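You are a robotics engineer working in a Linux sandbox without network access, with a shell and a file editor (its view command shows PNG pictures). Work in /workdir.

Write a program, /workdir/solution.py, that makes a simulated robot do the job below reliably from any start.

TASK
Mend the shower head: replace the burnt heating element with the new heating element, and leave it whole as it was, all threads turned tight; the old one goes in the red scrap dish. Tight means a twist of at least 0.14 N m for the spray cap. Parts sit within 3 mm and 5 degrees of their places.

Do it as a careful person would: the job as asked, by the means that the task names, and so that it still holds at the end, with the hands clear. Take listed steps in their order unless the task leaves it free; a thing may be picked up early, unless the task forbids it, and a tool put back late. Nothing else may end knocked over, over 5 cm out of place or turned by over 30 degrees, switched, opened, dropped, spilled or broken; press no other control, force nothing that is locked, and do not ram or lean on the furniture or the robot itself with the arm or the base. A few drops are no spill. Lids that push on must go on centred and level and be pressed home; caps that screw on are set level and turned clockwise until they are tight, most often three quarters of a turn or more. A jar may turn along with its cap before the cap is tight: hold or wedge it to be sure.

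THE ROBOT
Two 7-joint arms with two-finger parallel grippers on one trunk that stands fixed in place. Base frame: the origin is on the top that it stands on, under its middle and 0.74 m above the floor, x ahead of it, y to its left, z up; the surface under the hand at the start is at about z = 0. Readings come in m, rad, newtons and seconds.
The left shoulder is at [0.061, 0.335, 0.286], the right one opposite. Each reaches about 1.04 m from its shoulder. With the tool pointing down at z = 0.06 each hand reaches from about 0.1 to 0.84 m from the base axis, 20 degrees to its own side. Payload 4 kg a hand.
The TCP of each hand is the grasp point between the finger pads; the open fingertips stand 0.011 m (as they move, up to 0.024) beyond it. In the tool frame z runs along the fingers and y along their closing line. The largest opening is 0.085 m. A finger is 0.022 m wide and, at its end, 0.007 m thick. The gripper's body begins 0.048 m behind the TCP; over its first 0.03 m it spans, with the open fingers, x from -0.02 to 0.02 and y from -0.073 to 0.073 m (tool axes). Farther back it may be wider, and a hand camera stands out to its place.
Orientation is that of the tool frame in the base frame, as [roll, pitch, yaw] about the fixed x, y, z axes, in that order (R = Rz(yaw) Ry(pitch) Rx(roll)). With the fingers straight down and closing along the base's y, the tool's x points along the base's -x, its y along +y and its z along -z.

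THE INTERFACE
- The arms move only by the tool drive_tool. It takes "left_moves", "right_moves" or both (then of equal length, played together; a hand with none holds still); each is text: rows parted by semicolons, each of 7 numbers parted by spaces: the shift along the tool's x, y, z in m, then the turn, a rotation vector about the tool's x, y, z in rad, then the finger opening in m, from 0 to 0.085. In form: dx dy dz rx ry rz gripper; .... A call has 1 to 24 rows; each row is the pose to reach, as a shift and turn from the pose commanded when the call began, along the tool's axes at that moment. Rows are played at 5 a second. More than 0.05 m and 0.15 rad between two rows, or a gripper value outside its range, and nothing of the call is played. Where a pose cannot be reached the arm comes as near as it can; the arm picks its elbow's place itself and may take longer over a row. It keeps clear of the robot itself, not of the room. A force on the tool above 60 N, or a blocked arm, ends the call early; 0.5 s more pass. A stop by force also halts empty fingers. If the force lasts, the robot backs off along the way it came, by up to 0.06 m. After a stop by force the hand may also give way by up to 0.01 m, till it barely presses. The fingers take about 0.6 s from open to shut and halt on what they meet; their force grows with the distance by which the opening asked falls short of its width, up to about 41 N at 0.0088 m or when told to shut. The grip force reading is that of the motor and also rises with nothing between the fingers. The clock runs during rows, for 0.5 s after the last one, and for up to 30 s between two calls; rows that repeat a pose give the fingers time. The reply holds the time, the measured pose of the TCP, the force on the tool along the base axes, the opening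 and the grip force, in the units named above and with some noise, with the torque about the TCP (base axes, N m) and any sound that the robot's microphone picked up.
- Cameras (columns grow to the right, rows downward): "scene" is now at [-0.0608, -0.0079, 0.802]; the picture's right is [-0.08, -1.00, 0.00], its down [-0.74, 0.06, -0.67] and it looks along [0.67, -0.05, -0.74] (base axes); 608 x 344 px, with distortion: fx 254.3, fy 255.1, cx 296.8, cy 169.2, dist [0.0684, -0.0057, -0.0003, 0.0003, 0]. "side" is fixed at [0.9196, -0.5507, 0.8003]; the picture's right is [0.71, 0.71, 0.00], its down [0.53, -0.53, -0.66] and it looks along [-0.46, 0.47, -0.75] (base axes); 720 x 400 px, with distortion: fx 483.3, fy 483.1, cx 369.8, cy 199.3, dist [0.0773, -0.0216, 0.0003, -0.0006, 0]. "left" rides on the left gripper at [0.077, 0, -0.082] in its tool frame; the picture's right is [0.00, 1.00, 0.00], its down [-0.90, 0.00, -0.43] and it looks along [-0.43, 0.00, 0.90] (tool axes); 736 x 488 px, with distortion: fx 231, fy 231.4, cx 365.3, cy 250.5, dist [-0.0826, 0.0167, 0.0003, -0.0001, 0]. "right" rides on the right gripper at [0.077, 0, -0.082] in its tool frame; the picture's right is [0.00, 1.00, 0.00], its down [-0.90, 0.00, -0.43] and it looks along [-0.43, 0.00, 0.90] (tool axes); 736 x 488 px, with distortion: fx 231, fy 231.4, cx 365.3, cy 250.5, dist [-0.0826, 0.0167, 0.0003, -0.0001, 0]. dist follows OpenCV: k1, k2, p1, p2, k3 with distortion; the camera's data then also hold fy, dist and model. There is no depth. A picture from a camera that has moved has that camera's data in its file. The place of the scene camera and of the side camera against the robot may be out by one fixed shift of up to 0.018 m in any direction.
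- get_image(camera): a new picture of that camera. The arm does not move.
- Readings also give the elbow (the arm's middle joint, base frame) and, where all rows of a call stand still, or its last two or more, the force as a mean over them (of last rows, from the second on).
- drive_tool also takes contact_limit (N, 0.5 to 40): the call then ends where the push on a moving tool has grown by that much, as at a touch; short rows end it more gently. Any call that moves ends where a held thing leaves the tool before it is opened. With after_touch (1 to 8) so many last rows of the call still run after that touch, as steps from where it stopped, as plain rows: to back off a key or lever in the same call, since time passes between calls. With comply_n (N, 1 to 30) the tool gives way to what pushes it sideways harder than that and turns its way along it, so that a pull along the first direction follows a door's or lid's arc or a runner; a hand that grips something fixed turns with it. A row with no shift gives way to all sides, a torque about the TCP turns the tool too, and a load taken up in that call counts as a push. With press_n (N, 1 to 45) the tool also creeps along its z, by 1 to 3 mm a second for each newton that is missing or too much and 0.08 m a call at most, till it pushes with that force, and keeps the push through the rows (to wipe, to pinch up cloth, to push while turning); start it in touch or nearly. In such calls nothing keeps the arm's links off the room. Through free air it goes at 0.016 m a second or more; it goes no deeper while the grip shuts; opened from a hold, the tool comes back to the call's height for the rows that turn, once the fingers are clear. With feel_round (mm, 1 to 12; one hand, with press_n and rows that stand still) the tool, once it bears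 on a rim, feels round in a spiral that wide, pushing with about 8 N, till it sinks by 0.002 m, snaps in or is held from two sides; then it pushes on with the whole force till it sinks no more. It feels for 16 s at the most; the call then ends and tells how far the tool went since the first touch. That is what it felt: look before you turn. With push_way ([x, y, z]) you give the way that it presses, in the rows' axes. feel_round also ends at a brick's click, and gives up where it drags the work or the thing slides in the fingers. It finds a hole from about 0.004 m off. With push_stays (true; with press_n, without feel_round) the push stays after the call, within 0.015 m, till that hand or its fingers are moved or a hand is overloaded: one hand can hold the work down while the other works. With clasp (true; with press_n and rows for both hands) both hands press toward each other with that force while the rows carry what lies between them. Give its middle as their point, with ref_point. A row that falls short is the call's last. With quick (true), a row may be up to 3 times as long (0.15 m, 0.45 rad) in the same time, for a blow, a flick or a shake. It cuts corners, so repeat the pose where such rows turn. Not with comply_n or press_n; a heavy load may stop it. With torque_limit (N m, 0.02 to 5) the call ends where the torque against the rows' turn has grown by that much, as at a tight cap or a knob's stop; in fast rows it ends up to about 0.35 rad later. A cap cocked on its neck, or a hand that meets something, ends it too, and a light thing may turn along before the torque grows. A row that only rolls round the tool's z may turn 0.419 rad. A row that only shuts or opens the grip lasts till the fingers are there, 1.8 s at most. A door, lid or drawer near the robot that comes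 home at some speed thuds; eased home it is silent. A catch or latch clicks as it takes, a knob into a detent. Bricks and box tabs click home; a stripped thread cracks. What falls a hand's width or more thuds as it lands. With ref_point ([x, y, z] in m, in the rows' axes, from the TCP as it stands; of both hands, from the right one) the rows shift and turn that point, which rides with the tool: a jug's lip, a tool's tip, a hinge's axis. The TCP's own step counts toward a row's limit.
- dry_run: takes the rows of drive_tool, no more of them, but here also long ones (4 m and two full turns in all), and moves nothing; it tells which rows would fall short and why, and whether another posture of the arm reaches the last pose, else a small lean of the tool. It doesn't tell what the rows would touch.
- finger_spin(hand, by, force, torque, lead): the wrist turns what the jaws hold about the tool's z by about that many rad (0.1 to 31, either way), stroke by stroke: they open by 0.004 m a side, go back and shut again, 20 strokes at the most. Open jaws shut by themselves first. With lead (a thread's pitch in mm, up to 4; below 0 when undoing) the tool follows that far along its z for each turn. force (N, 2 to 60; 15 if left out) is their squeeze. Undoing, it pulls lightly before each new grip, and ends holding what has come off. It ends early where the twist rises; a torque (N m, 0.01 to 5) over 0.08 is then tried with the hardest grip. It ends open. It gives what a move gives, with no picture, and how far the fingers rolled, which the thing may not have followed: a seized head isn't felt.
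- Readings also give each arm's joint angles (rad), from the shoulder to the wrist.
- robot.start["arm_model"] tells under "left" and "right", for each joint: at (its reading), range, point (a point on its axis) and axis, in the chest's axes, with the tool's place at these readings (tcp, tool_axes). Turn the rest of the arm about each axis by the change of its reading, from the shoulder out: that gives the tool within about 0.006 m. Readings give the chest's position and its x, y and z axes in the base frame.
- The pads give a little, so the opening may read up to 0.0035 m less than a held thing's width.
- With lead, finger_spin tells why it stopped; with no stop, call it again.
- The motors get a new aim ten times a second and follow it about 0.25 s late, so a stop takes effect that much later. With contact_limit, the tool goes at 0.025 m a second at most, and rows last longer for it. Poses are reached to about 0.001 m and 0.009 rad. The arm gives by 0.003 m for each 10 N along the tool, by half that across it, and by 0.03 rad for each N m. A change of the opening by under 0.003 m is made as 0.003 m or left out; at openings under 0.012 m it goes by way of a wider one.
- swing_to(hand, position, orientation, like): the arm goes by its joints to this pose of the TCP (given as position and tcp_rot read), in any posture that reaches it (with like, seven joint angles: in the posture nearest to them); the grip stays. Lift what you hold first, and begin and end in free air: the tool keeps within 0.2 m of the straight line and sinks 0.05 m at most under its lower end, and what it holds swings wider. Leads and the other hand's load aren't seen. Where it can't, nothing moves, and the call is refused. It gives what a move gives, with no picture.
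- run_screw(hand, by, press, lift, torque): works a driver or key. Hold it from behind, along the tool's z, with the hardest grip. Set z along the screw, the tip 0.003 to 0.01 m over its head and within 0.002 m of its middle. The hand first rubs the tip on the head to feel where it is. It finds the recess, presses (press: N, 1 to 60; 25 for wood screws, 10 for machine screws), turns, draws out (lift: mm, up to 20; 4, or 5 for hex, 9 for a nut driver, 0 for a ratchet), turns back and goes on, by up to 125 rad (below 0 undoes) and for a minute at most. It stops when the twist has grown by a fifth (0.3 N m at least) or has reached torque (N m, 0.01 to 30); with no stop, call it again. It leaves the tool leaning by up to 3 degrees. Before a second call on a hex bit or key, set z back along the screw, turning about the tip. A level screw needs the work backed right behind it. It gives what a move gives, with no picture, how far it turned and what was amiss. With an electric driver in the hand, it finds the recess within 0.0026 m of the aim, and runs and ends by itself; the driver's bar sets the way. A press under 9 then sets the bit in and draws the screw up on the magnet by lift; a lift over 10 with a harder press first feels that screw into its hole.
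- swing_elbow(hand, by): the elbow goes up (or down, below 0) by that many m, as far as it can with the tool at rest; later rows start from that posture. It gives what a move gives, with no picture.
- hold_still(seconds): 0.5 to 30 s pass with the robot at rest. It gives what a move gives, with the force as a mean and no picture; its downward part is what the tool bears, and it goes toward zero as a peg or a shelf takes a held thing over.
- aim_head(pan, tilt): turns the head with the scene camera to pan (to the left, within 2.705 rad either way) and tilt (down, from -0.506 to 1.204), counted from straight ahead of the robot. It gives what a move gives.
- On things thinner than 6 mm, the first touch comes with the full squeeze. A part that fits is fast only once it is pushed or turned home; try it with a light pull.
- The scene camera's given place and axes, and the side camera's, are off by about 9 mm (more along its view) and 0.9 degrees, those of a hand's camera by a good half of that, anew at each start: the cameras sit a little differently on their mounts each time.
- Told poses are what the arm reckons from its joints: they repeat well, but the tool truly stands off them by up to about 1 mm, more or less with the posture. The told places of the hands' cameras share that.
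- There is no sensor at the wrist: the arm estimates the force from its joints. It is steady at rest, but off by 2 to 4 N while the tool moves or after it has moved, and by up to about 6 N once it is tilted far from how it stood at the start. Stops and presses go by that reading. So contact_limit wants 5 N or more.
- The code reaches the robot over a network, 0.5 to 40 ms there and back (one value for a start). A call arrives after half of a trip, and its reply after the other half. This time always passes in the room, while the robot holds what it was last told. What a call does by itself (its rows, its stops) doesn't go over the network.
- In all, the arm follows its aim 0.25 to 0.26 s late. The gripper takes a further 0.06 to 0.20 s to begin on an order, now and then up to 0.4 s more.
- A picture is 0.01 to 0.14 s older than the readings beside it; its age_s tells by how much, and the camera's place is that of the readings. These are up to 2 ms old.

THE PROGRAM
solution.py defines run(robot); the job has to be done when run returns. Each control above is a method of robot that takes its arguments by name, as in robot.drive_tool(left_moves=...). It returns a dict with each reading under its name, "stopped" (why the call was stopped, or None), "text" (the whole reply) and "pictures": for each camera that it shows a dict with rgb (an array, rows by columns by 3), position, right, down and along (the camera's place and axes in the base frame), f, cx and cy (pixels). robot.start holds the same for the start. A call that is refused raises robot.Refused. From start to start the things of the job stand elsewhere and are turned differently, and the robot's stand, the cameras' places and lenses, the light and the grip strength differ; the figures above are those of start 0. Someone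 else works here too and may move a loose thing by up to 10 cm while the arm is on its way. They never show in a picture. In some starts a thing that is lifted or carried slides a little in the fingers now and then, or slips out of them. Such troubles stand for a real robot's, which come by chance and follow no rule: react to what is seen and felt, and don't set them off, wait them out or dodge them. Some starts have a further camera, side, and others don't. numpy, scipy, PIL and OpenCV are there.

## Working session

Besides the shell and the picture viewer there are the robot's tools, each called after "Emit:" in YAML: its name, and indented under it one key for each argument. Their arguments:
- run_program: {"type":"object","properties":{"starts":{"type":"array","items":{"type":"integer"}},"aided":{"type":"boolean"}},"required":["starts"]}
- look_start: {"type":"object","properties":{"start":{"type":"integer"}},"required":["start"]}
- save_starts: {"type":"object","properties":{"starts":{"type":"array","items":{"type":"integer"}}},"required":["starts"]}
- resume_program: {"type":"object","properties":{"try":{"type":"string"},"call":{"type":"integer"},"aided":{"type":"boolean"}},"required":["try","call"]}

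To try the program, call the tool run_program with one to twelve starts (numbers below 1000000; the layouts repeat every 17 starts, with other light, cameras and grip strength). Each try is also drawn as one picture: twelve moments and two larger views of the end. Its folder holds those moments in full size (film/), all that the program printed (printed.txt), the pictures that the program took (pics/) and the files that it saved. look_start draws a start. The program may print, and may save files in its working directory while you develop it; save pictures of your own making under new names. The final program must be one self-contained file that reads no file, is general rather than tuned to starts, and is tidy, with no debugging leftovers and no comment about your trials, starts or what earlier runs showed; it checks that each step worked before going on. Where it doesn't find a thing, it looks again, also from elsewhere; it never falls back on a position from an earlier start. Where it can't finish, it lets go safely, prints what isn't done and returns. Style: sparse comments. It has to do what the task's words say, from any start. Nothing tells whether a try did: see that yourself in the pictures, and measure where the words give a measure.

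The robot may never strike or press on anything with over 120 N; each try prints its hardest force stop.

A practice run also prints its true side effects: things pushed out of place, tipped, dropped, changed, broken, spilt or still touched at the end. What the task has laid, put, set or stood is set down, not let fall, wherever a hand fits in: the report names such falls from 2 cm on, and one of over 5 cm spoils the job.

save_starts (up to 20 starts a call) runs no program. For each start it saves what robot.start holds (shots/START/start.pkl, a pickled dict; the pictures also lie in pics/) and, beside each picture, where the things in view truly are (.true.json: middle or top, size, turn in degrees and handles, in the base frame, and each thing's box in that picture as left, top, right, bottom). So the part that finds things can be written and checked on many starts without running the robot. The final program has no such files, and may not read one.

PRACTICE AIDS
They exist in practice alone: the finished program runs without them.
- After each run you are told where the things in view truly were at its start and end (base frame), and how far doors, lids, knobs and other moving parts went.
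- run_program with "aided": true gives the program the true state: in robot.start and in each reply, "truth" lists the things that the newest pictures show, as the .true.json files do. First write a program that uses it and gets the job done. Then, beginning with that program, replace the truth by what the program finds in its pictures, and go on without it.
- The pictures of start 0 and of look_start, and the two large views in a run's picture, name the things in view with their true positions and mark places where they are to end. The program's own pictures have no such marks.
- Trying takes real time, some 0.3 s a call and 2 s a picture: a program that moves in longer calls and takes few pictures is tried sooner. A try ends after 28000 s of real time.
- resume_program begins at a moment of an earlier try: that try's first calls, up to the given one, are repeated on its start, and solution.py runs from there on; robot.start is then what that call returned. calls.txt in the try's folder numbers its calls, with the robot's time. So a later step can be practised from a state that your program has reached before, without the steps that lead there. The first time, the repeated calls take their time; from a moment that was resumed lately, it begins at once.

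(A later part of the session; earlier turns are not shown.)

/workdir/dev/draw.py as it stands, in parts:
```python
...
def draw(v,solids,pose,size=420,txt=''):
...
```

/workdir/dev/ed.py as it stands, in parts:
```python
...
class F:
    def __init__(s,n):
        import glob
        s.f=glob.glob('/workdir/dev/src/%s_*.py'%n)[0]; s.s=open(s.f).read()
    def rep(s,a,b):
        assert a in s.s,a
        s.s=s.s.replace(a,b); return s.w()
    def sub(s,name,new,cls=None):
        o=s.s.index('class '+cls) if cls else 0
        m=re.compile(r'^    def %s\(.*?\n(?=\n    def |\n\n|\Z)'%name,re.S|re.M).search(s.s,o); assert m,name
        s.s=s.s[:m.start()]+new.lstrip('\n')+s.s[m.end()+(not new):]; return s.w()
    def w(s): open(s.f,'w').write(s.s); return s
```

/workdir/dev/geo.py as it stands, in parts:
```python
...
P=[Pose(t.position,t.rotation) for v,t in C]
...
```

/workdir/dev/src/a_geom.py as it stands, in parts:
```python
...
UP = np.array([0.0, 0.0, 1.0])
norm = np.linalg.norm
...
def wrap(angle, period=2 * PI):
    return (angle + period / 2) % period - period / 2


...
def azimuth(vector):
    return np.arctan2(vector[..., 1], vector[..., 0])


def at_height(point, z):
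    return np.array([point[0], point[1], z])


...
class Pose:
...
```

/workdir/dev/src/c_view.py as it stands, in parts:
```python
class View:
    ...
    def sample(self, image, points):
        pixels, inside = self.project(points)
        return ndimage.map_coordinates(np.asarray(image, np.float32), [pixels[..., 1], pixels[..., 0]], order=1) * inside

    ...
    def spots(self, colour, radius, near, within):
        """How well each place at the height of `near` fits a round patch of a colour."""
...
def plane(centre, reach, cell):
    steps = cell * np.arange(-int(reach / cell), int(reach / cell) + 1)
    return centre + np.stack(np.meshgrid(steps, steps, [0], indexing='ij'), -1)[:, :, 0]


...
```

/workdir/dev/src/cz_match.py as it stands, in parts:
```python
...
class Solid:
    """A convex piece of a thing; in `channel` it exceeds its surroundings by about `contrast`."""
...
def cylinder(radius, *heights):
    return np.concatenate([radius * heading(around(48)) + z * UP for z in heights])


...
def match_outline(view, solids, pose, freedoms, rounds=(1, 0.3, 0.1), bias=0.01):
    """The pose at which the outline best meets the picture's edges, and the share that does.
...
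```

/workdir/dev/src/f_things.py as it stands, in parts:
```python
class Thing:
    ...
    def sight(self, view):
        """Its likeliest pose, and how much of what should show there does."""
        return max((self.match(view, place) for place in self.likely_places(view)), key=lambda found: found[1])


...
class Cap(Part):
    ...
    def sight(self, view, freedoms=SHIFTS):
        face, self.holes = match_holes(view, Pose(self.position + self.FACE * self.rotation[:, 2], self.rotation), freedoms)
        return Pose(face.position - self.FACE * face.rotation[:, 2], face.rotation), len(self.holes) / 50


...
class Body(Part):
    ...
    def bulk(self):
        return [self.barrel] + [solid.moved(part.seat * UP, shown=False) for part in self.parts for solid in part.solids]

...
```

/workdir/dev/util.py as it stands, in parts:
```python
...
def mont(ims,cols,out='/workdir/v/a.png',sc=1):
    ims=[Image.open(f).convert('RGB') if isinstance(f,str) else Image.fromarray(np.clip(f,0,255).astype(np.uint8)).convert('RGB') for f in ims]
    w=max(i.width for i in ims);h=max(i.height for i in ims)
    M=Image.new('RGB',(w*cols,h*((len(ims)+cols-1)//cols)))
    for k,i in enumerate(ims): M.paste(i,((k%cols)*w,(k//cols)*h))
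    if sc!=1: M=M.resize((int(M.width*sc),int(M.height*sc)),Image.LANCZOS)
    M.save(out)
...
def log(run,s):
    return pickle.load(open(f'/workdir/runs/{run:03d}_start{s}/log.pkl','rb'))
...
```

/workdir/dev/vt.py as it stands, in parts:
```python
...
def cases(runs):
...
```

```bash
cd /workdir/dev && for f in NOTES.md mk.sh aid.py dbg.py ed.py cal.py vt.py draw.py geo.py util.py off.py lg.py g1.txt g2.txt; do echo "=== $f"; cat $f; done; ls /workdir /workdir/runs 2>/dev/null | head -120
```

```text
=== NOTES.md
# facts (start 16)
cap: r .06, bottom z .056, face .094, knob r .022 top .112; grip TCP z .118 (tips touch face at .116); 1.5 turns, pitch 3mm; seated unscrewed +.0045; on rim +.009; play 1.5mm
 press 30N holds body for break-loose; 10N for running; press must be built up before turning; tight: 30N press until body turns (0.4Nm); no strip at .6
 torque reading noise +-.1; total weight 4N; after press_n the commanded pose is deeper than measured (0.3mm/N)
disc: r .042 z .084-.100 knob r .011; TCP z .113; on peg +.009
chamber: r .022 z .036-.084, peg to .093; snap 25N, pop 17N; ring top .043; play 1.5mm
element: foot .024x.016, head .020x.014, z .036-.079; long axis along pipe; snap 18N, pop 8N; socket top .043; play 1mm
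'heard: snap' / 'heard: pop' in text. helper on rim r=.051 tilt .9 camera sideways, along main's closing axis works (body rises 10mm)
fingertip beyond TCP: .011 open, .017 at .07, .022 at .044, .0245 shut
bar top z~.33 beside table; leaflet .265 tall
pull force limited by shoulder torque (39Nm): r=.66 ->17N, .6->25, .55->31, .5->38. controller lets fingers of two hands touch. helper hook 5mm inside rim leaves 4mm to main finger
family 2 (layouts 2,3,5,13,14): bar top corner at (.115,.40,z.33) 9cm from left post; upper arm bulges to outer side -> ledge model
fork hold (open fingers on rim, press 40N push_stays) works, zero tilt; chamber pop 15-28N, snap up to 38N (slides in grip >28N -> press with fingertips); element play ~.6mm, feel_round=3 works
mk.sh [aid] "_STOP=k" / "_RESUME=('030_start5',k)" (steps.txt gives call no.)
=== mk.sh
#!/bin/bash
# mk.sh [aid] [extra python line]
cd /workdir/dev
if [ "$1" = aid ]; then cat src/*.py dbg.py aid.py > ../solution.py; else cat src/*.py dbg.py > ../solution.py; fi
echo "$2" >> ../solution.py
python -c "import py_compile;py_compile.compile('../solution.py',doraise=True)"
=== aid.py


def _find(self, view, thing):
    names = {'shower head': 'shower body', 'scrap dish': 'red scrap dish', 'spray cap': 'spray cap', 'baffle disc': 'baffle', 'heating chamber': 'chamber', 'burnt element': 'burnt', 'new element': 'new heating'}
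    if thing in self.body.parts: thing = self.body
    for e in _LOG[::-1]:
        for t in e.get('truth', []):
            if thing is self.dish and t['name'] == 'shower scrap':
                thing.stand(at_height(t['top'], 0), 0); return
            if names[thing.name] in t['name']:
                y = np.radians(t['yaw']); p = at_height(t['centre'], t['foot_top_z'][0])
                if thing is self.body: p = p + 0.0227 * heading(y)
                thing.stand(p, y); return
    print('no truth', thing.name)
Job.find = _find
=== dbg.py


# ---- development harness ----
import pickle as _pk, time as _tm, traceback as _tb, gzip as _gz
np.set_printoptions(precision=4, suppress=True, linewidth=200)
_LOG = []
_NOTES = []
_call = Rig.call
_T = [_tm.process_time()]
_BASE = [0]
def _who():
    return [f.name for f in _tb.extract_stack()[:-2] if 'solution' in f.filename and f.name not in ('run', 'attempt', 'drive', '<module>', '<lambda>') and f.name[0] != '_']
def _note(*a):
    _NOTES.append((len(_LOG), *a))
def _logged(self, control, **a):
    cpu = _tm.process_time() - _T[0]
    try:
        r = _call(self, control, **a)
    except self.robot.Refused as e:
        print('REFUSED', control, str(e)[:100]); raise
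    _T[0] = _tm.process_time()
    who = _who()
    e = dict(self.reading); e.update(control=control, args=a, who=who, cpu=cpu, pictures=r.get('pictures'), mounts=[x.mount.copy() for x in self.arms])
    e.pop('arm_model', None)
    _LOG.append(e)
    for l in r['text'].split('\n'):
        if l and control != 'get_image' and not l.startswith(('left_', 'right_', 'chest', 'head pan', 'time_s')) and not any(w in l for w in _QUIET):
            print('   >', len(_LOG), '/'.join(who[-3:]), l[:140])
    return r
_QUIET = ['joints allow', 'changed by as much', 'heard: pop', 'heard: snap']
Rig.call = _logged
class _P(_pk.Pickler):
    def persistent_id(s, o):
        if isinstance(o, type) and globals().get(o.__name__) is o and o.__module__ == Job.__module__: return o.__name__
        if o is s.job.rig.robot: return 'robot'
        if o is s.job.space.grid or o is s.job.space.field: return 'big'
        if isinstance(o, dict) and ('rgb' in o): return 'big'
class _U(_pk.Unpickler):
    def persistent_load(s, n): return s.robot if n == 'robot' else None if n == 'big' else globals()[n]
def _load(robot, t, k):
    u = _U(_gz.open('/workdir/runs/%s/cp%d.pkl' % (t, k))); u.robot = robot; job = u.load()
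    job.space.grid = Space().grid; job.space.refresh()
    return job
_attempt = Job.attempt
_STEPS = []
_SAVE = True
def _checkpoint(self, step, *a):
    if _SAVE:
        with _gz.open('cp%d.pkl' % self.done, 'wb', 1) as f:
            p = _P(f); p.job = self; p.dump(self)
    _STEPS.append((self.done, len(_LOG) + _BASE[0]))
    if self.done == _STOP: raise SystemExit
    return _attempt(self, step, *a)
Job.attempt = _checkpoint
_RESUME = _STOP = None
_run = run
def run(robot):
    try:
        if _RESUME:
            job = _load(robot, *_RESUME); job.rig.reading.update(robot.start)
            _BASE[0] = dict(eval(open('/workdir/runs/%s/steps.txt' % _RESUME[0]).read()))[_RESUME[1]]
            job.run()
        else: _run(robot)
    except SystemExit: pass
    except Exception as e:
        print('FAIL', repr(e), '/'.join('%s:%d' % (f.name, f.lineno) for f in _tb.extract_tb(e.__traceback__)[4:]))
    finally:
        _pk.dump((dict(robot.start), _LOG), open('log.pkl', 'wb')); _pk.dump(_NOTES, open('notes.pkl', 'wb'))
        open('steps.txt', 'w').write(str(_STEPS))
        print('cpu %.0f' % sum(e['cpu'] for e in _LOG))
=== ed.py
import re
class F:
    def __init__(s,n):
        import glob
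        s.f=glob.glob('/workdir/dev/src/%s_*.py'%n)[0]; s.s=open(s.f).read()
    def rep(s,a,b):
        assert a in s.s,a
        s.s=s.s.replace(a,b); return s.w()
    def sub(s,name,new,cls=None):
        o=s.s.index('class '+cls) if cls else 0
        m=re.compile(r'^    def %s\(.*?\n(?=\n    def |\n\n|\Z)'%name,re.S|re.M).search(s.s,o); assert m,name
        s.s=s.s[:m.start()]+new.lstrip('\n')+s.s[m.end()+(not new):]; return s.w()
    def w(s): open(s.f,'w').write(s.s); return s
=== cal.py
from off import *
from lg import state
import os
RR=np.array([.029,.037,.045]);I=np.eye(3)
def mount_of(run,s):
    f=f'/workdir/runs/{run:03d}_start{s}/mount.npy'
    if os.path.exists(f): return np.load(f)
    V=views(run,s,lambda k,e:'calibrate' in e['who']);c0=np.array(state(V[0].e)['C'][:2])/1000
    D=[]
    for v in V:
        px=v.dots;best=(-9,)
        for z in np.arange(.082,.107,.004):
            p=v.on_plane(px,z*UP,I);p=p[norm(p-c0,axis=1)<.08];g=plane(np.r_[c0,0],.02,.001).reshape(-1,3)[:,:2];r=cdist(g,p)
            sc=(np.cos(2*PI*(r-RR[1])/.008)*(abs(r-RR[1])<.012)).sum(1);best=max(best,(sc.max(),z,*g[sc.argmax()]))
        r=norm(v.on_plane(px,best[1]*UP,I)-best[2:],axis=1);k=abs(r[:,None]-RR).argmin(1);ok=abs(r-RR[k])<.0015
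        D.append((px[ok],k[ok]))
    def res(x):
        return np.concatenate([norm(v.mount(x[:6]).on_plane(px,np.r_[x[6:8],.094],I),axis=1)-RR[k] for v,(px,k) in zip(V,D)])*1000
    o=least_squares(res,np.r_[np.zeros(6),c0],x_scale=.001,loss='soft_l1',f_scale=.3)
    print(run,s,(o.x[:6]*1000).round(1),o.fun.std());np.save(f,o.x);return o.x
def cviews(run,s,sel=lambda k,e:True):
    m=mount_of(run,s);V=views(run,s,lambda k,e:'survey' not in e['who'] and ('calibrate' in e['who'] or sel(k,e)));side=V[0].e['args']['camera']
    return [v.mount(m[:6]) for v in V if v.e['args']['camera']==side and sel(v.k,v.e)]
RUNS=[(30,5),(30,49),(28,1),(28,3),(28,4),(28,6),(28,7),(28,8),(28,16),(27,34),(27,36),(27,44)]
=== vt.py
import sys,time
from cal import *
rng=np.random.default_rng(0)
def setup(st):
    T=dict(C=Cap(),D=Disc(),H=Chamber(),O=Element('o','black','light',-.4),N=Element('n','orange','warmth',.4),R=Dish('d','red',.09,.025,.4))
    for n,t in T.items():
        if n in st: t.stand(np.array(st[n][:3])/1000,np.radians(st[n][3]))
    b=st['B'];T['B']=Body([T[n] for n in 'ONHDC' if n in st and norm(np.subtract(st[n][:2],b[:2]))<25 and abs(st[n][2]/1000-T[n].seat)<.006])
    T['B'].position=np.array(b[:3])/1000;T['B'].rotation=turn(np.radians(b[3])*UP)
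    return T
def cases(runs):
  for run,s in runs:
    S,L=log(run,s);st=state(S);ST={}
    for k,e in enumerate(L,1): st={**st,**state(e)};ST[k]=st
    del L
    for v in cviews(run,s):
        side=v.e['args']['camera'];tcp=np.array(v.e[side+'_position']);st=ST[v.k];T=setup(st);now=state(v.e)
        held=[n for n in 'CDHON' if n in now and v.e[side+'_grasp_force']>20 and norm(T[n].position+T[n].hold*UP-tcp)<.012][:1]
        v.learn_table(at_height(tcp,0)+plane(np.zeros(3),.2,.02))
        yield s,v,T,now,held,tcp,side
if __name__=='__main__':
  R=[]
  for s,v,T,now,held,tcp,side in cases(RUNS[:int(sys.argv[2])]):
    if 'locate' not in v.e['who']: continue
    for n in held:
        if T[n] not in T['B'].parts: v.solids+=[x.moved(T[n].position,T[n].rotation) for x in T[n].solids]
    for n in sys.argv[1]:
        t=T[n]
        if n not in now or n in held or t in T['B'].parts or t.position[2]>.006 or norm((t.position-tcp)[:2])>.1: continue
        p,y=t.position,t.yaw
        t.stand(p+rng.normal(0,rng.choice([.002,.008,.04]),3)*[1,1,0],y+rng.normal(0,.5))
        t0=time.time();pose,share=t.sight(v);dt=time.time()-t0
        Rt=Rotation.from_euler('xyz',v.e[side+'_tcp_rot']).as_matrix()
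        e=(pose.position-p)@Rt*1000;dy=np.degrees(wrap(azimuth(pose.rotation[:,0])-y,{'B':2*PI,'R':PI/2}.get(n,PI))) if n in 'BRON' else 0
        key=n+(T['B'].parts[-1].name[:3] if n=='B' and T['B'].parts else '')+('+'+held[0] if held else '')
        R.append((key,s,v.k,*e,dy,share,pose.cost,dt))
        if norm(e[:2])>2.2 or abs(dy)>2.5 or share<.4: print('  bad',key,s,v.k,np.round(R[-1][3:],2))
  for key in sorted({r[0] for r in R}):
    a=np.array([r[3:] for r in R if r[0]==key]);print(key.ljust(8),len(a),'mean',np.median(a[:,:4],0).round(1),'sd',a[:,:4].std(0).round(1),'share',np.percentile(a[:,4],[0,50]).round(2),'seen',np.percentile(a[:,5],[0,50]).round(2),'t%.2f'%a[:,6].mean())
=== draw.py
from vt import *
def draw(v,solids,pose,size=420,txt=''):
    E=[e for e in visible_edges(v,[x.moved(pose.position,pose.rotation) for x in solids]) if len(e[0])]
    px=np.concatenate([v.project(e[0])[0] for e in E]);c=(px.min(0)+px.max(0))/2;k=size/(np.ptp(px,axis=0).max()+24)
    a=cv2.warpAffine((v.rgb*1.2).clip(0,255).astype(np.uint8),np.array([[k,0,size/2-k*c[0]],[0,k,size/2-k*c[1]]]),(size,size),flags=cv2.INTER_CUBIC)
    for e in E:
        m=edge_marks(v,*e,12);q=(2.5*3.5*ndimage.gaussian_filter1d(m,3.5)).clip(0,1)[:,12]
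        for p,w in zip(v.project(e[0])[0],q): cv2.circle(a,tuple(((p-c)*k+size/2).round().astype(int)),1,(int(255*(1-w)),int(255*w),255*int(w<.3)),-1)
    cv2.putText(a,txt,(2,14),0,.5,(0,0,255));return a
=== geo.py
from vt import *
which=sys.argv[1];C=[]
for s,v,T,now,held,tcp,side in cases(RUNS):
    n={'pipe':'B','wire':'B','rim':'B','N':'N','H':'H','R':'R','D':'D'}[which];t=T[n]
    if n not in now or (n!='B' and t in T['B'].parts) or (t.position[2]>.006 and n not in held) or norm((t.position-tcp)[:2])>(.1 if n=='B' else .17): continue
    if which=='rim' and T['C'] in T['B'].parts: continue
    for h in held:
        if T[h] not in T['B'].parts and h!=n: v.solids+=[x.moved(T[h].position,T[h].rotation) for x in T[h].solids]
    if rng.random()<(.2 if n=='B' else .5):
        v.rgb=v.e=v.green=None;C.append((v,t))
print(len(C))
XYT=np.r_[SHIFTS[:2],SPIN]
def dish(p):
    return [Solid(np.concatenate([c+cylinder(p[2],z) for h,z in ((p[0],.025),(p[1],p[3])) for c in box(*[(p[2]-h,h-p[2])]*2,[0])]),'red',.4)]
M={'pipe':([.011,.123,.024],lambda p,t:[Solid(cylinder(p[0],-p[1],-.08)[:,::-1]+p[2]*UP,'warmth',-.15)]+t.bulk(),SPIN),
'wire':([.014,.079,.005,.009,.002,.014,.066],lambda p,t:[Solid(np.r_[box([p[6]],(k*p[2]-p[4],k*p[2]+p[4]),[p[5]]),box([p[1]],(k*p[3]-p[4],k*p[3]+p[4]),[p[0]])],'red',c,flat=True) for k,c in zip((-1,0,1),(.25,.25,-.2))]+t.bulk(),SPIN),
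'rim':([.055,.05,.026,.0235,.065,.043],lambda p,t:[Solid(cylinder(p[i],p[4+i//2]),'light',c,flat=True) for i,c in enumerate((.1,-.1,.06,-.06))]+t.bulk(),SHIFTS[:2]),
'N':([.011,.007,.01,.01,.007,.03,.043,.009],lambda p,t:[Solid(box((-p[0],p[0]),(-p[1],p[1]),(0,p[2])),'warmth',.4),Solid(cylinder(p[7],p[2],p[5])),Solid(box((-p[3],p[3]),(-p[4],p[4]),(p[5],p[6])),'warmth',.4)],XYT),
'H':([.022,.022,.048,0],lambda p,t:[Solid(np.r_[cylinder(p[0],p[3]),cylinder(p[1],p[2])],'warmth',-.4)],SHIFTS[:2]),
'D':([.042,.003],lambda p,t:[Solid(cylinder(p[0],0,p[1]),'warmth',-.15)],SHIFTS[:2]),
'R':([.045,.042,.012,.003],lambda p,t:dish(p),XYT)}
p,mk,fr=M[which];p=np.array(p)
P=[Pose(t.position,t.rotation) for v,t in C]
if which in('pipe','wire'):
    for (v,t),q in zip(C,P):
        r,sh=t.sight(v)
        if norm(r.position-q.position)<.003:q.position=r.position
f=lambda p:np.mean([match_outline(v,mk(p,t),q,fr,(.25,.08))[1] for (v,t),q in zip(C,P)])
best=f(p);print(best)
for d in (.002,.001,.001,.0005,.00025):
    for i in range(len(p)):
        for sg in (1,-1):
            while 1:
                q=p.copy();q[i]+=sg*d;x=f(q)
                if x>best+1e-3:p,best=q,x
                else:break
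print(which,(p*1000).round(2),best)
=== util.py
import json,glob,pickle,numpy as np,cv2
from PIL import Image
np.set_printoptions(precision=4,suppress=True,linewidth=200)
def tru(s):
    T={}
    for f in glob.glob(f'/workdir/shots/{s}/pics/*.true.json'):
        for t in json.load(open(f))['things']: T[t['name']]=t
    return T
def start(s): return pickle.load(open(f'/workdir/shots/{s}/start.pkl','rb'))
def mont(ims,cols,out='/workdir/v/a.png',sc=1):
    ims=[Image.open(f).convert('RGB') if isinstance(f,str) else Image.fromarray(np.clip(f,0,255).astype(np.uint8)).convert('RGB') for f in ims]
    w=max(i.width for i in ims);h=max(i.height for i in ims)
    M=Image.new('RGB',(w*cols,h*((len(ims)+cols-1)//cols)))
    for k,i in enumerate(ims): M.paste(i,((k%cols)*w,(k//cols)*h))
    if sc!=1: M=M.resize((int(M.width*sc),int(M.height*sc)),Image.LANCZOS)
    M.save(out)
def shots(run,pat='shot_*'):
    d=glob.glob(f'/workdir/runs/{run:03d}_*')[0]
    return [pickle.load(open(f,'rb')) for f in sorted(glob.glob(f'{d}/{pat}.pkl'))]
def P(o): return list(o['pictures'].values())[0]
def log(run,s):
    return pickle.load(open(f'/workdir/runs/{run:03d}_start{s}/log.pkl','rb'))
def src(pat='*'):
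    return ''.join(open(f).read() for f in sorted(glob.glob(f'/workdir/dev/src/{pat}_*.py')))
=== off.py
from util import *
exec(compile(src()+open('dbg.py').read()+open('aid.py').read(),'solution','exec'))
def replay(t,n=9999):
    J=Job(_Replay(None,f'/workdir/runs/{t}/log.pkl',n))
    try: J.run()
    except Exception as e: print('end',repr(e))
    return J
def mapimg(J):
    sp=J.space;edge,bare=sp.table();h=(sp.taken*sp.grid[...,2]).max(2)
    a=np.dstack([h/.48*255,(edge>0)*100+(np.minimum(edge,bare)>0)*80,sp.taken[...,12]*255])
    for p in [t.position for t in sp.things]+[x.chain.shoulder for x in J.rig.arms]: i,j=((p-sp.ORIGIN)/sp.CELL).round().astype(int)[:2];a[i-1:i+2,j-1:j+2]=255
    return a[::-1,::-1][5:105,20:140]
def views(run,s,sel=lambda k,e:True):
    S,L=log(run,s);out=[]
    class FR: start=S
    rig=Rig(FR)
    for k,e in enumerate(L,1):
        if e['pictures'] and sel(k,e):
            rig.reading.update(e);rig.call=lambda *a,**b:e
            v=rig.look(list(e['pictures'])[0]);v.e=e;v.k=k;out.append(v)
    return out
def rect(v,c,reach,cell):
    g=plane(np.array(c,float),reach,cell)
    return np.dstack([v.sample(v.rgb[...,i],g) for i in range(3)])[::-1,::-1].copy()
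class _NoRobot:
    Refused=KeyError
    def __getattr__(s,n): raise StopIteration(n)
def cp(t,k): return _load(_NoRobot(),t,k)
=== lg.py
import sys
from util import *
from scipy.spatial.transform import Rotation
SH={'shower body':'B','spray cap':'C','baffle disc':'D','heating chamber':'H','burnt heating element':'O','new heating element':'N','red scrap dish':'R','small green tray':'T'}
def state(e):
    o={}
    for t in e.get('truth',[]):
        if t['name'] in SH:
            p=np.array([*t['centre'][:2],t['foot_top_z'][0]]);y=np.radians(t['yaw'])
            if t['name']=='shower body': p[:2]+=.0227*np.array([np.cos(y),np.sin(y)])
            o[SH[t['name']]]=(*np.round(p*1000).astype(int).tolist(),int(t['yaw']),int(t.get('tilt',0)))
    return o
if __name__=='__main__':
  r,s=int(sys.argv[1]),int(sys.argv[2]);a=int(sys.argv[3]) if len(sys.argv)>3 else 0;b=int(sys.argv[4]) if len(sys.argv)>4 else 9999
  only=sys.argv[5] if len(sys.argv)>5 else ''
  S,L=log(r,s);prev={}
  for k,e in enumerate(L,1):
    A=e['args'];side=A.get('hand') or A.get('camera') or ('left' if 'left_moves' in A else 'right')
    if side=='scene': side='right'
    st=state(e);ch=' '.join('%s%s'%(n,str(v).replace(' ','')) for n,v in st.items() if prev.get(n)!=v);prev.update(st)
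    if a<=k<=b and (not only or (only=='ch' and ch) or only in e['who']):
        R=Rotation.from_euler('xyz',e[side+'_tcp_rot']).as_matrix()
        print(k,'%.0f'%e['time_s'],'/'.join(e['who'][-3:]),side[0],'%.1f %.1f %.1f'%tuple(np.array(e[side+'_position'])*1000),'y%.0f'%np.degrees(np.arctan2(R[1,0],R[0,0])),'w%.1f'%(e[side+'_grip_width']*1000),'F%.0f,%.0f,%.0f'%tuple(e[side+'_force']),'T%.2f'%e[side+'_wrist_torque'][2] if 'press_n' in A else '','STOP' if e['stopped'] else '',ch)
=== g1.txt
71
Traceback (most recent call last):
  File "/workdir/dev/geo.py", line 26, in <module>
    r,sh=t.sight(v)
         ~~~~~~~^^^
  File "solution", line 877, in sight
  File "solution", line 818, in sight
  File "solution", line 392, in match_holes
  File "solution", line 216, in dots
AttributeError: 'NoneType' object has no attribute 'mean'
71
Traceback (most recent call last):
  File "/workdir/dev/geo.py", line 26, in <module>
    r,sh=t.sight(v)
         ~~~~~~~^^^
  File "solution", line 877, in sight
  File "solution", line 818, in sight
  File "solution", line 392, in match_holes
  File "solution", line 216, in dots
AttributeError: 'NoneType' object has no attribute 'mean'
31
0.6259497231052767
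rim [55.   50.   26.5  23.75 64.5  41.  ] 0.6725556100568464
51
0.60675496
D [42.  3.] 0.60675496
=== g2.txt
68
0.35432923278387857
N [11.5   6.5  10.    8.75  7.   31.   42.   12.  ] 0.47922350685386095
34
0.4644761208225699
H [22.25 22.   46.   -1.25] 0.5308059278656455
96
0.4400344789028168
R [44.5 42.  14.5  4. ] 0.5016420483589172
/workdir:
__pycache__
dev
pics
runs
shots
solution.py
start0
v

/workdir/runs:
002_start16
004_start16
005_start16
006_start16
007_start16
008_start16
009_start16
010_start16
011_start16
012_start16
013_start16
014_start16
015_start16
016_start16
017_start16
018_start16
019_start16
020_start16
021_start0
021_start10
021_start11
021_start15
022_start34
022_start35
022_start36
022_start37
022_start38
022_start39
022_start41
022_start43
022_start44
022_start47
022_start48
022_start49
023_start16
023_start49
024_start49
025_start16
025_start34
025_start36
025_start49
026_start16
026_start34
026_start36
026_start49
027_start16
027_start34
027_start36
027_start44
028_start1
028_start16
028_start3
028_start4
028_start5
028_start6
028_start7
028_start8
029_start49
029_start5
030_start49
030_start5
```

```bash
cd /workdir/dev && sed -i 's/v.rgb=v.e=v.green=None/v.dots;v.rgb=v.e=None/' geo.py && (python geo.py pipe > g1.txt 2>&1 &) ; cat > t19.py <<'E'
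from util import *
S,L=log(28,4)
ims=[]
for k,e in enumerate(L,1):
    if e['pictures'] and e['control']=='get_image' and 'survey' not in e['who'] and 'calibrate' not in e['who']:
        a=P(e)['rgb'][40:440,168:568].copy();cv2.putText(a,'%d %s'%(k,'/'.join(e['who'][-5:-2])),(2,14),0,.5,(255,255,0));ims.append(a)
print(len(ims))
mont(ims,9,sc=.55)
E
python t19.py
```

```text
50
```

View /workdir/v/a.png

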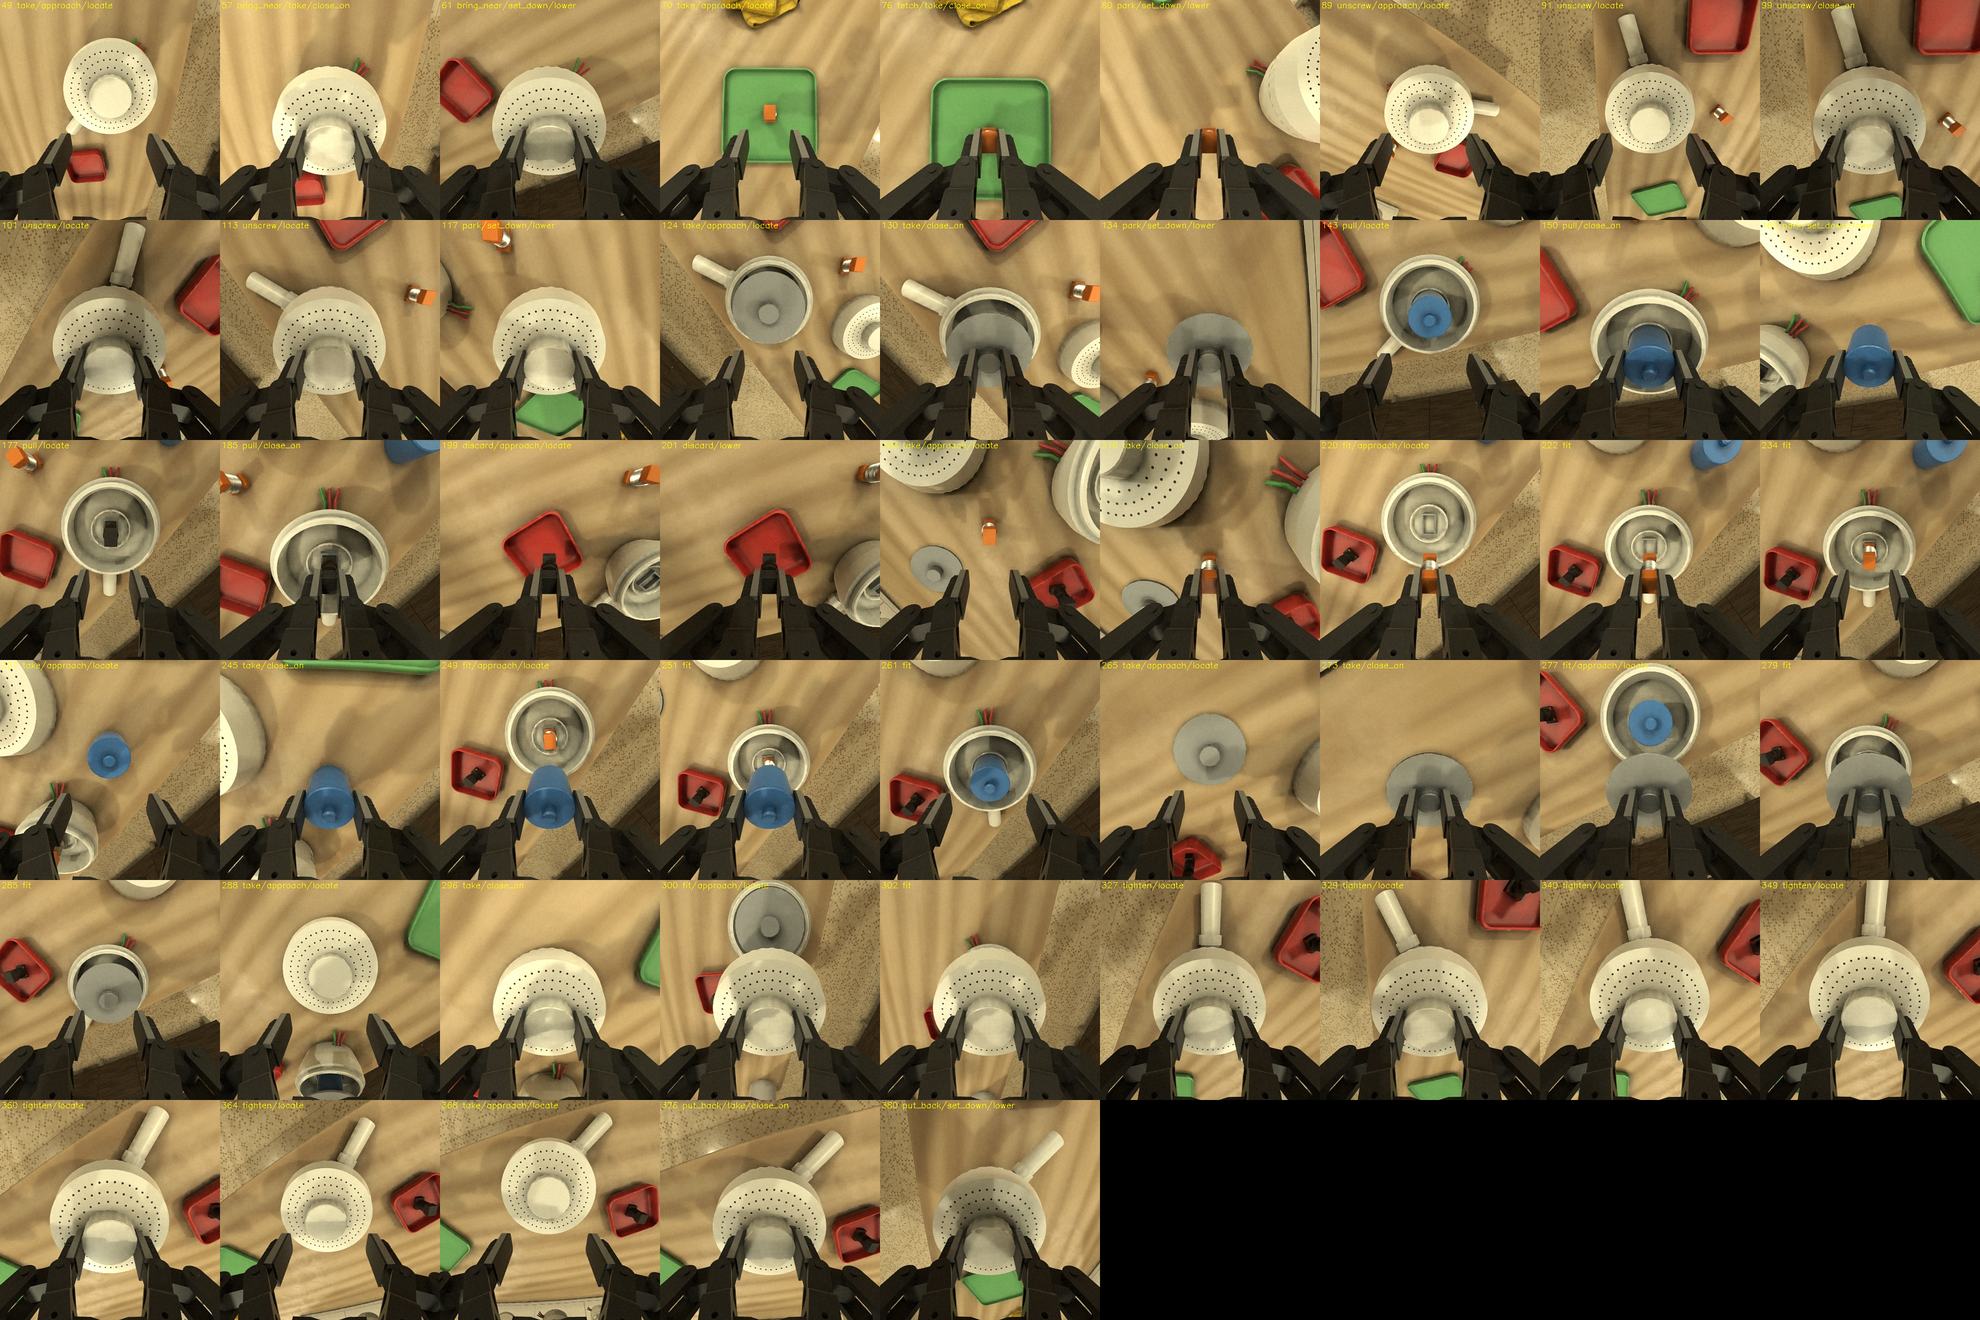

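View /workdir/start0/pics/000_side.png

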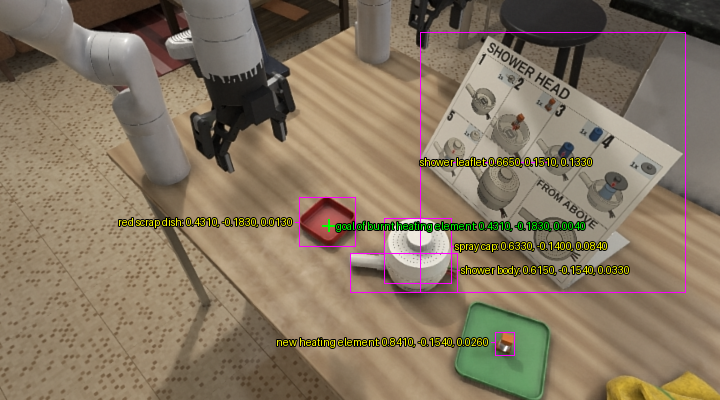

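```bash
cd /workdir/dev && python geo.py wire > g2.txt 2>&1; cat g1.txt g2.txt
```

```text
71
0.2651775273638712
pipe [ 12.5  124.25  18.  ] 0.4753799665142113
71
0.08420494573951608
wire [ 5.   78.75  6.5  11.    2.   10.   66.  ] 0.18948589391271833
```

```bash
cd /workdir/dev && python - <<'E'
from ed import F
f=F('f')
f.rep("""        corners = box(*[(0.015 - side / 2, side / 2 - 0.015)] * 2, [0])
        super().__init__(name, colour, [Solid(np.concatenate([c + cylinder(0.015, 0.002, height) for c in corners]), 'red', contrast)])
""","""        corner = np.r_[cylinder(0.012, 0.004), cylinder(0.0145, height)]
        points = np.concatenate([corner + shift for shift in box(*[(0.015 - side / 2, side / 2 - 0.015)] * 2, [0])])
        super().__init__(name, colour, [Solid(points, 'red', contrast)])
""")
f.rep("""box((-0.012, 0.012), (-0.007, 0.007), (0, 0.01)), box((-0.01, 0.01), (-0.007, 0.007), (0.03, 0.043))
        coil = Solid(cylinder(0.009, 0.01, 0.03)""","""box((-0.0115, 0.0115), (-0.007, 0.007), (0, 0.01)), box((-0.009, 0.009), (-0.007, 0.007), (0.031, 0.0425))
        coil = Solid(cylinder(0.011, 0.01, 0.031)""")
f.rep("((0.055, 0.065, 0.1), (0.05, 0.065, -0.1), (0.026, 0.043, 0.06), (0.0235, 0.043, -0.06))","((0.055, 0.065, 0.1), (0.05, 0.065, -0.1), (0.0265, 0.0415, 0.06), (0.0237, 0.0415, -0.06))")
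f.rep("""cylinder(0.0115, -0.125, -0.075)[:, ::-1] + 0.024 * UP
        wires = [np.r_[box([0.064], (y - 0.0015, y + 0.0015), [0.014]), box([0.079], (1.8 * y - 0.0015, 1.8 * y + 0.0015), [0.014])]
                 for y in (-0.005, 0, 0.005)]
        self.leads = [Solid(pipe, 'warmth', -0.15)] + [Solid(wire, 'red', c) for""","""cylinder(0.0125, -0.124, -0.075)[:, ::-1] + 0.018 * UP
        wires = [np.r_[box([0.066], (y - 0.002, y + 0.002), [0.01]), box([0.079], (1.7 * y - 0.002, 1.7 * y + 0.002), [0.005])]
                 for y in (-0.0065, 0, 0.0065)]
        self.leads = [Solid(pipe, 'warmth', -0.15)] + [Solid(wire, 'red', c, flat=True) for""")
E
cat > t20.py <<'E'
from draw import *
ims=[]
for s,v,T,now,held,tcp,side in cases([(28,4),(28,7)]):
    if (s,v.k) in [(4,57),(4,91),(4,113),(4,124),(4,185),(4,220),(4,211),(4,327),(4,288),(4,205)]:
        b=T['B'];p,sh=b.sight(v)
        ims.append(draw(v,b.leads+b.bulk(),Pose(b.position,b.rotation) if sh<.4 else p,360,'%d %.2f %.2f %.1f'%(v.k,sh,p.cost,np.degrees(wrap(azimuth(p.rotation[:,0])-b.yaw)))))
mont(ims,5)
E
python t20.py
```

```text
(no output)
```

View /workdir/v/a.png

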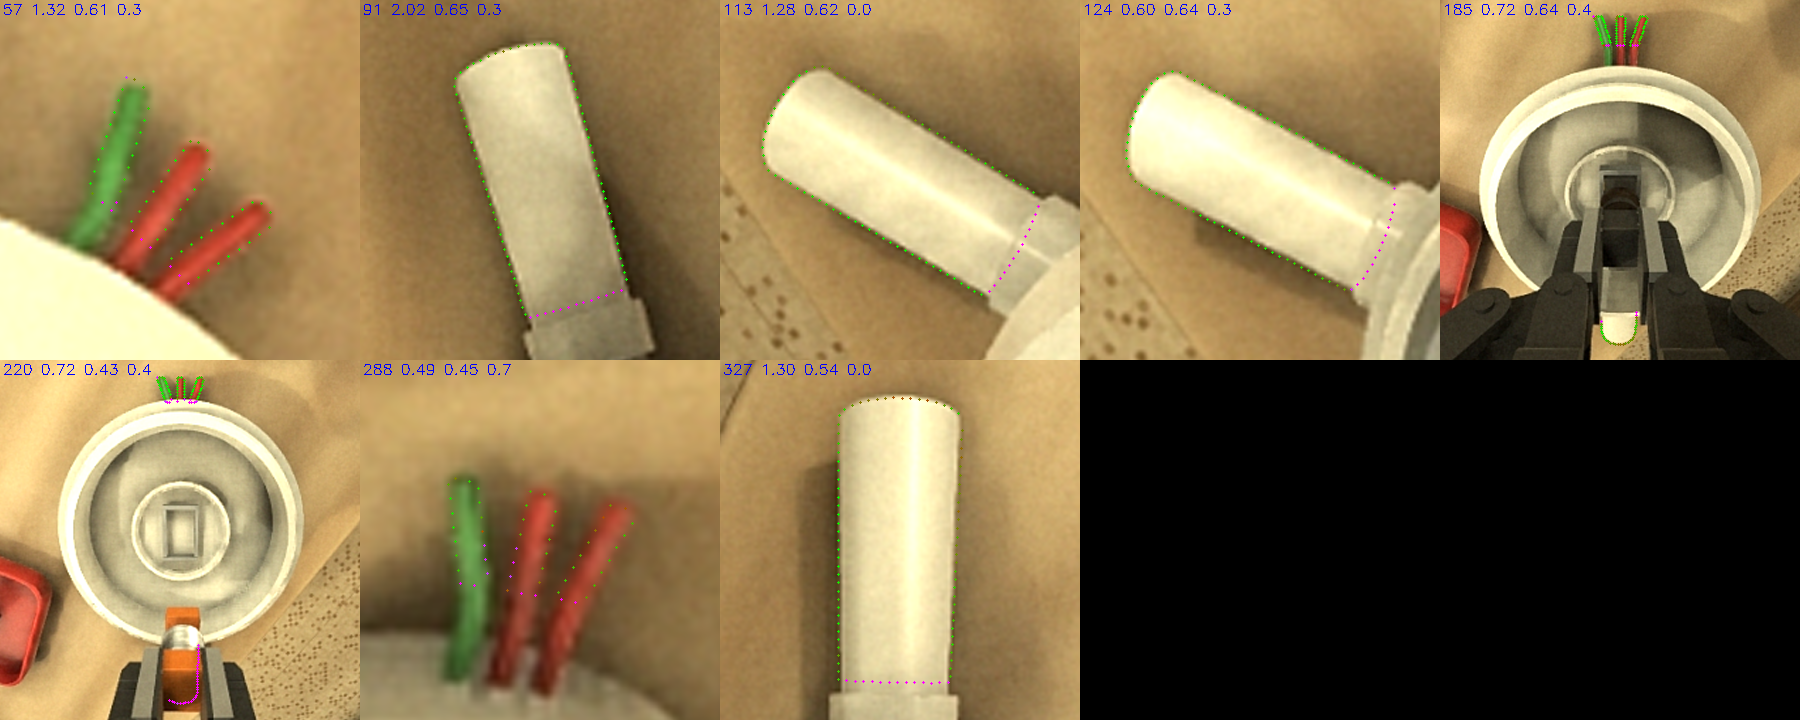

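```bash
cd /workdir/dev && python - <<'E'
from ed import F
c=F('c')
c.rep("""                'grey': lambda: (warmth < -0.28) & (warmth > -0.9) & (abs(green) < 0.13) & (light > -0.7),
                'blue': lambda: (warmth < -0.85) & (green < 0.22),
""","""                'blue': lambda: (warmth < -0.85) & (green < 0.22),
""")
c.rep("""        return grid, ndimage.gaussian_filter(score, 2) * (norm(grid - near, axis=2) < within)
""","""        return grid, ndimage.gaussian_filter(score, 2) * (norm(grid - near, axis=2) < within)

    def circles(self, channel, edges, near, within):
        \"\"\"How well each place at the height of `near` fits the middle of edges (radius, contrast).\"\"\"
        grid, offsets = plane(near, within + 0.06, 0.0015), plane(np.zeros(3), 0.06, 0.0015)
        slopes = np.gradient(ndimage.gaussian_filter(self.sample(getattr(self, channel), grid), 0.7))
        slopes /= np.hypot(*slopes) + 0.02
        r = norm(offsets, axis=2) + 1e-9
        rings = sum(-np.sign(contrast) * np.exp(-((r - radius) / 0.0015) ** 2) for radius, contrast in edges)
        score = sum(cv2.filter2D(slopes[k], -1, rings * offsets[..., k] / r) for k in (0, 1)) / abs(rings).sum()
        return grid, score * (norm(grid - near, axis=2) < within)
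""")
i=c.s.index('def patches');c.s=c.s[:i]+'''def peaks(*maps):
    """The places at which maps of (grid, score) peak, the highest first."""
    score = np.max([score for _, score in maps], 0)
    found = (score == ndimage.maximum_filter(score, 9)) & (score > 0.08)
    return list(maps[0][0][found][np.argsort(-score[found])])


''';c.w()
f=F('f')
f.sub('likely_places','''
    def likelihood(self, view, within):
        return view.spots(self.colour, self.radius, self.position + 0.6 * self.height * UP, within)
''')
f.sub('sight','''
    def sight(self, view, within=0.16):
        """Its likeliest pose, and how much of what should show there does."""
        places = [self.position] + [at_height(place, self.position[2]) for place in peaks(self.likelihood(view, within))[:3]]
        return max((self.match(view, place) for place in places), key=lambda found: found[1])
''','Thing')
f.rep("""0.022, 0.0295, 0.084)
""","""0.022, 0.0295, 0.084)

    def likelihood(self, view, within):
        return view.circles('warmth', [(self.radius, -1)], self.position + 0.002 * UP, within)
""")
f.rep("""    def match(self, view, place):
        return match_outline(view, self.rims""","""    def likelihood(self, view, within):
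        return view.circles('light', [(0.055, 1), (0.05, -1)], self.position + self.height * UP, within)

    def match(self, view, place):
        return match_outline(view, self.rims""")
E
python vt.py BCDHNR 12 2>&1 | tail -60
```

```text
  bad Bo 5 169 [-1.08 -1.93 -0.    0.66  0.75  0.58  0.13]
  bad N 4 208 [-10.93   0.23   0.04   2.26   0.32   0.     0.05]
  bad Bhea+D 4 277 [-0.35 -0.65 -0.   22.05  0.55  0.22  0.15]
  bad Bbaf+C 4 300 [ -0.28  -0.19  -0.   -32.58   0.66   0.03   0.14]
  bad R+O 34 200 [2.35 0.16 0.   0.45 0.52 0.   0.03]
  bad R+C 36 306 [-4.05  4.37  0.   35.    0.    0.    0.  ]
  bad Bspr 44 49 [ 1.71  1.39 -0.    0.44  2.    0.53  0.1 ]
B+N      10 mean [-0.2 -0.3  0.   0.2] sd [0.5 0.9 0.  0.3] share [0.63 0.71] seen [0.43 0.61] t0.13
Bbaf     12 mean [-0.6  0.2  0.   0. ] sd [0.5 0.6 0.  0.5] share [0.56 0.61] seen [0.37 0.55] t0.14
Bbaf+C   7 mean [-0.3 -0.2  0.   0.1] sd [ 0.8  0.3  0.  11.4] share [0.58 0.64] seen [0.03 0.51] t0.15
Bhea     20 mean [ 0.   0.1 -0.   0.1] sd [0.6 0.8 0.  0.4] share [0.54 0.66] seen [0.45 0.57] t0.15
Bhea+D   7 mean [-0.2  0.2  0.   0.2] sd [0.7 0.4 0.  7.7] share [0.51 0.56] seen [0.22 0.53] t0.16
Bn       2 mean [ 0.1 -0.7 -0.   0.1] sd [1.  0.3 0.  0.2] share [0.74 0.74] seen [0.59 0.6 ] t0.15
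Bn+H     9 mean [-0.2  0.2 -0.  -0. ] sd [0.5 0.5 0.  0.3] share [0.69 0.76] seen [0.48 0.6 ] t0.14
Bo       15 mean [-0.1 -0.7 -0.   0.2] sd [0.7 0.9 0.  0.4] share [0.71 0.75] seen [0.43 0.65] t0.15
Bspr     56 mean [-0.   0.  -0.   0.2] sd [0.6 0.6 0.  0.4] share [1.92 2.01] seen [0.4  0.53] t0.11
Bspr+C   48 mean [-0.2  0.   0.   0.1] sd [0.5 0.6 0.  0.4] share [1.18 1.28] seen [0.39 0.51] t0.13
C        8 mean [0.2 0.1 0.3 0. ] sd [0.7 0.7 0.2 0. ] share [0.84 2.03] seen [0. 0.] t0.04
D        9 mean [ 0.2  0.1 -0.   0. ] sd [0.5 0.6 0.  0. ] share [0.5  0.72] seen [0. 0.] t0.04
D+N      1 mean [-0.5 -0.2 -0.   0. ] sd [0. 0. 0. 0.] share [0.51 0.51] seen [0. 0.] t0.03
H        9 mean [-0.1 -0.1  0.   0. ] sd [0.4 0.8 0.  0. ] share [0.55 0.6 ] seen [0. 0.] t0.02
N        15 mean [-0.4 -0.3 -0.  -0.3] sd [2.8 0.5 0.1 1. ] share [0.32 0.58] seen [0. 0.] t0.05
R+C      1 mean [-4.   4.4  0.  35. ] sd [0. 0. 0. 0.] share [0. 0.] seen [0. 0.] t0.00
R+O      10 mean [ 1.5 -0.3 -0.  -0. ] sd [0.7 0.6 0.  0.5] share [0.49 0.53] seen [0. 0.] t0.03
```

```bash
cd /workdir/dev && cat > t20.py <<'E'
from draw import *
ims=[]
for s,v,T,now,held,tcp,side in cases([(28,4),(28,7),(28,6),(27,44)]):
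    t=T['N']
    if 'N' in now and t not in T['B'].parts and norm((t.position-tcp)[:2])<.05 and len(ims)<24:
        p,sh=t.sight(v) if not held else (Pose(t.position,t.rotation),0)
        if not held: print(s,v.k,sh,p.position-t.position,[q-t.position for q in peaks(t.likelihood(v,.16))[:3]],v.wood)
        try: ims.append(draw(v,t.solids,p,240,'%d %d %.2f'%(s,v.k,sh)))
        except Exception as e: pass
mont(ims,8)
E
python t20.py
```

```text
4 70 0.60524404 [ 0.0004 -0.0008  0.    ] [array([ 0.    , -0.002 ,  0.0255])] 0.5918125
4 208 0.5704825 [-0.0004  0.0002  0.    ] [array([-0.002 ,  0.002 ,  0.0255]), array([-0.082 , -0.044 ,  0.0255])] 0.6054281
7 51 0.6541894 [-0.0001  0.0002  0.    ] [array([-0.004 , -0.008 ,  0.0255])] 0.42471212
7 185 0.57383335 [0.0002 0.0005 0.    ] [array([0.002 , 0.004 , 0.0255])] 0.42531586
6 70 0.47769046 [0.0002 0.0007 0.    ] [array([0.    , 0.    , 0.0255])] 0.47975633
6 228 0.50658214 [-0.0007  0.0007  0.    ] [array([-0.004 ,  0.002 ,  0.0255])] 0.45531386
44 163 0.6376147 [ 0.0013 -0.0006  0.    ] [array([ 0.004 , -0.002 ,  0.0255])] 0.42360407
```

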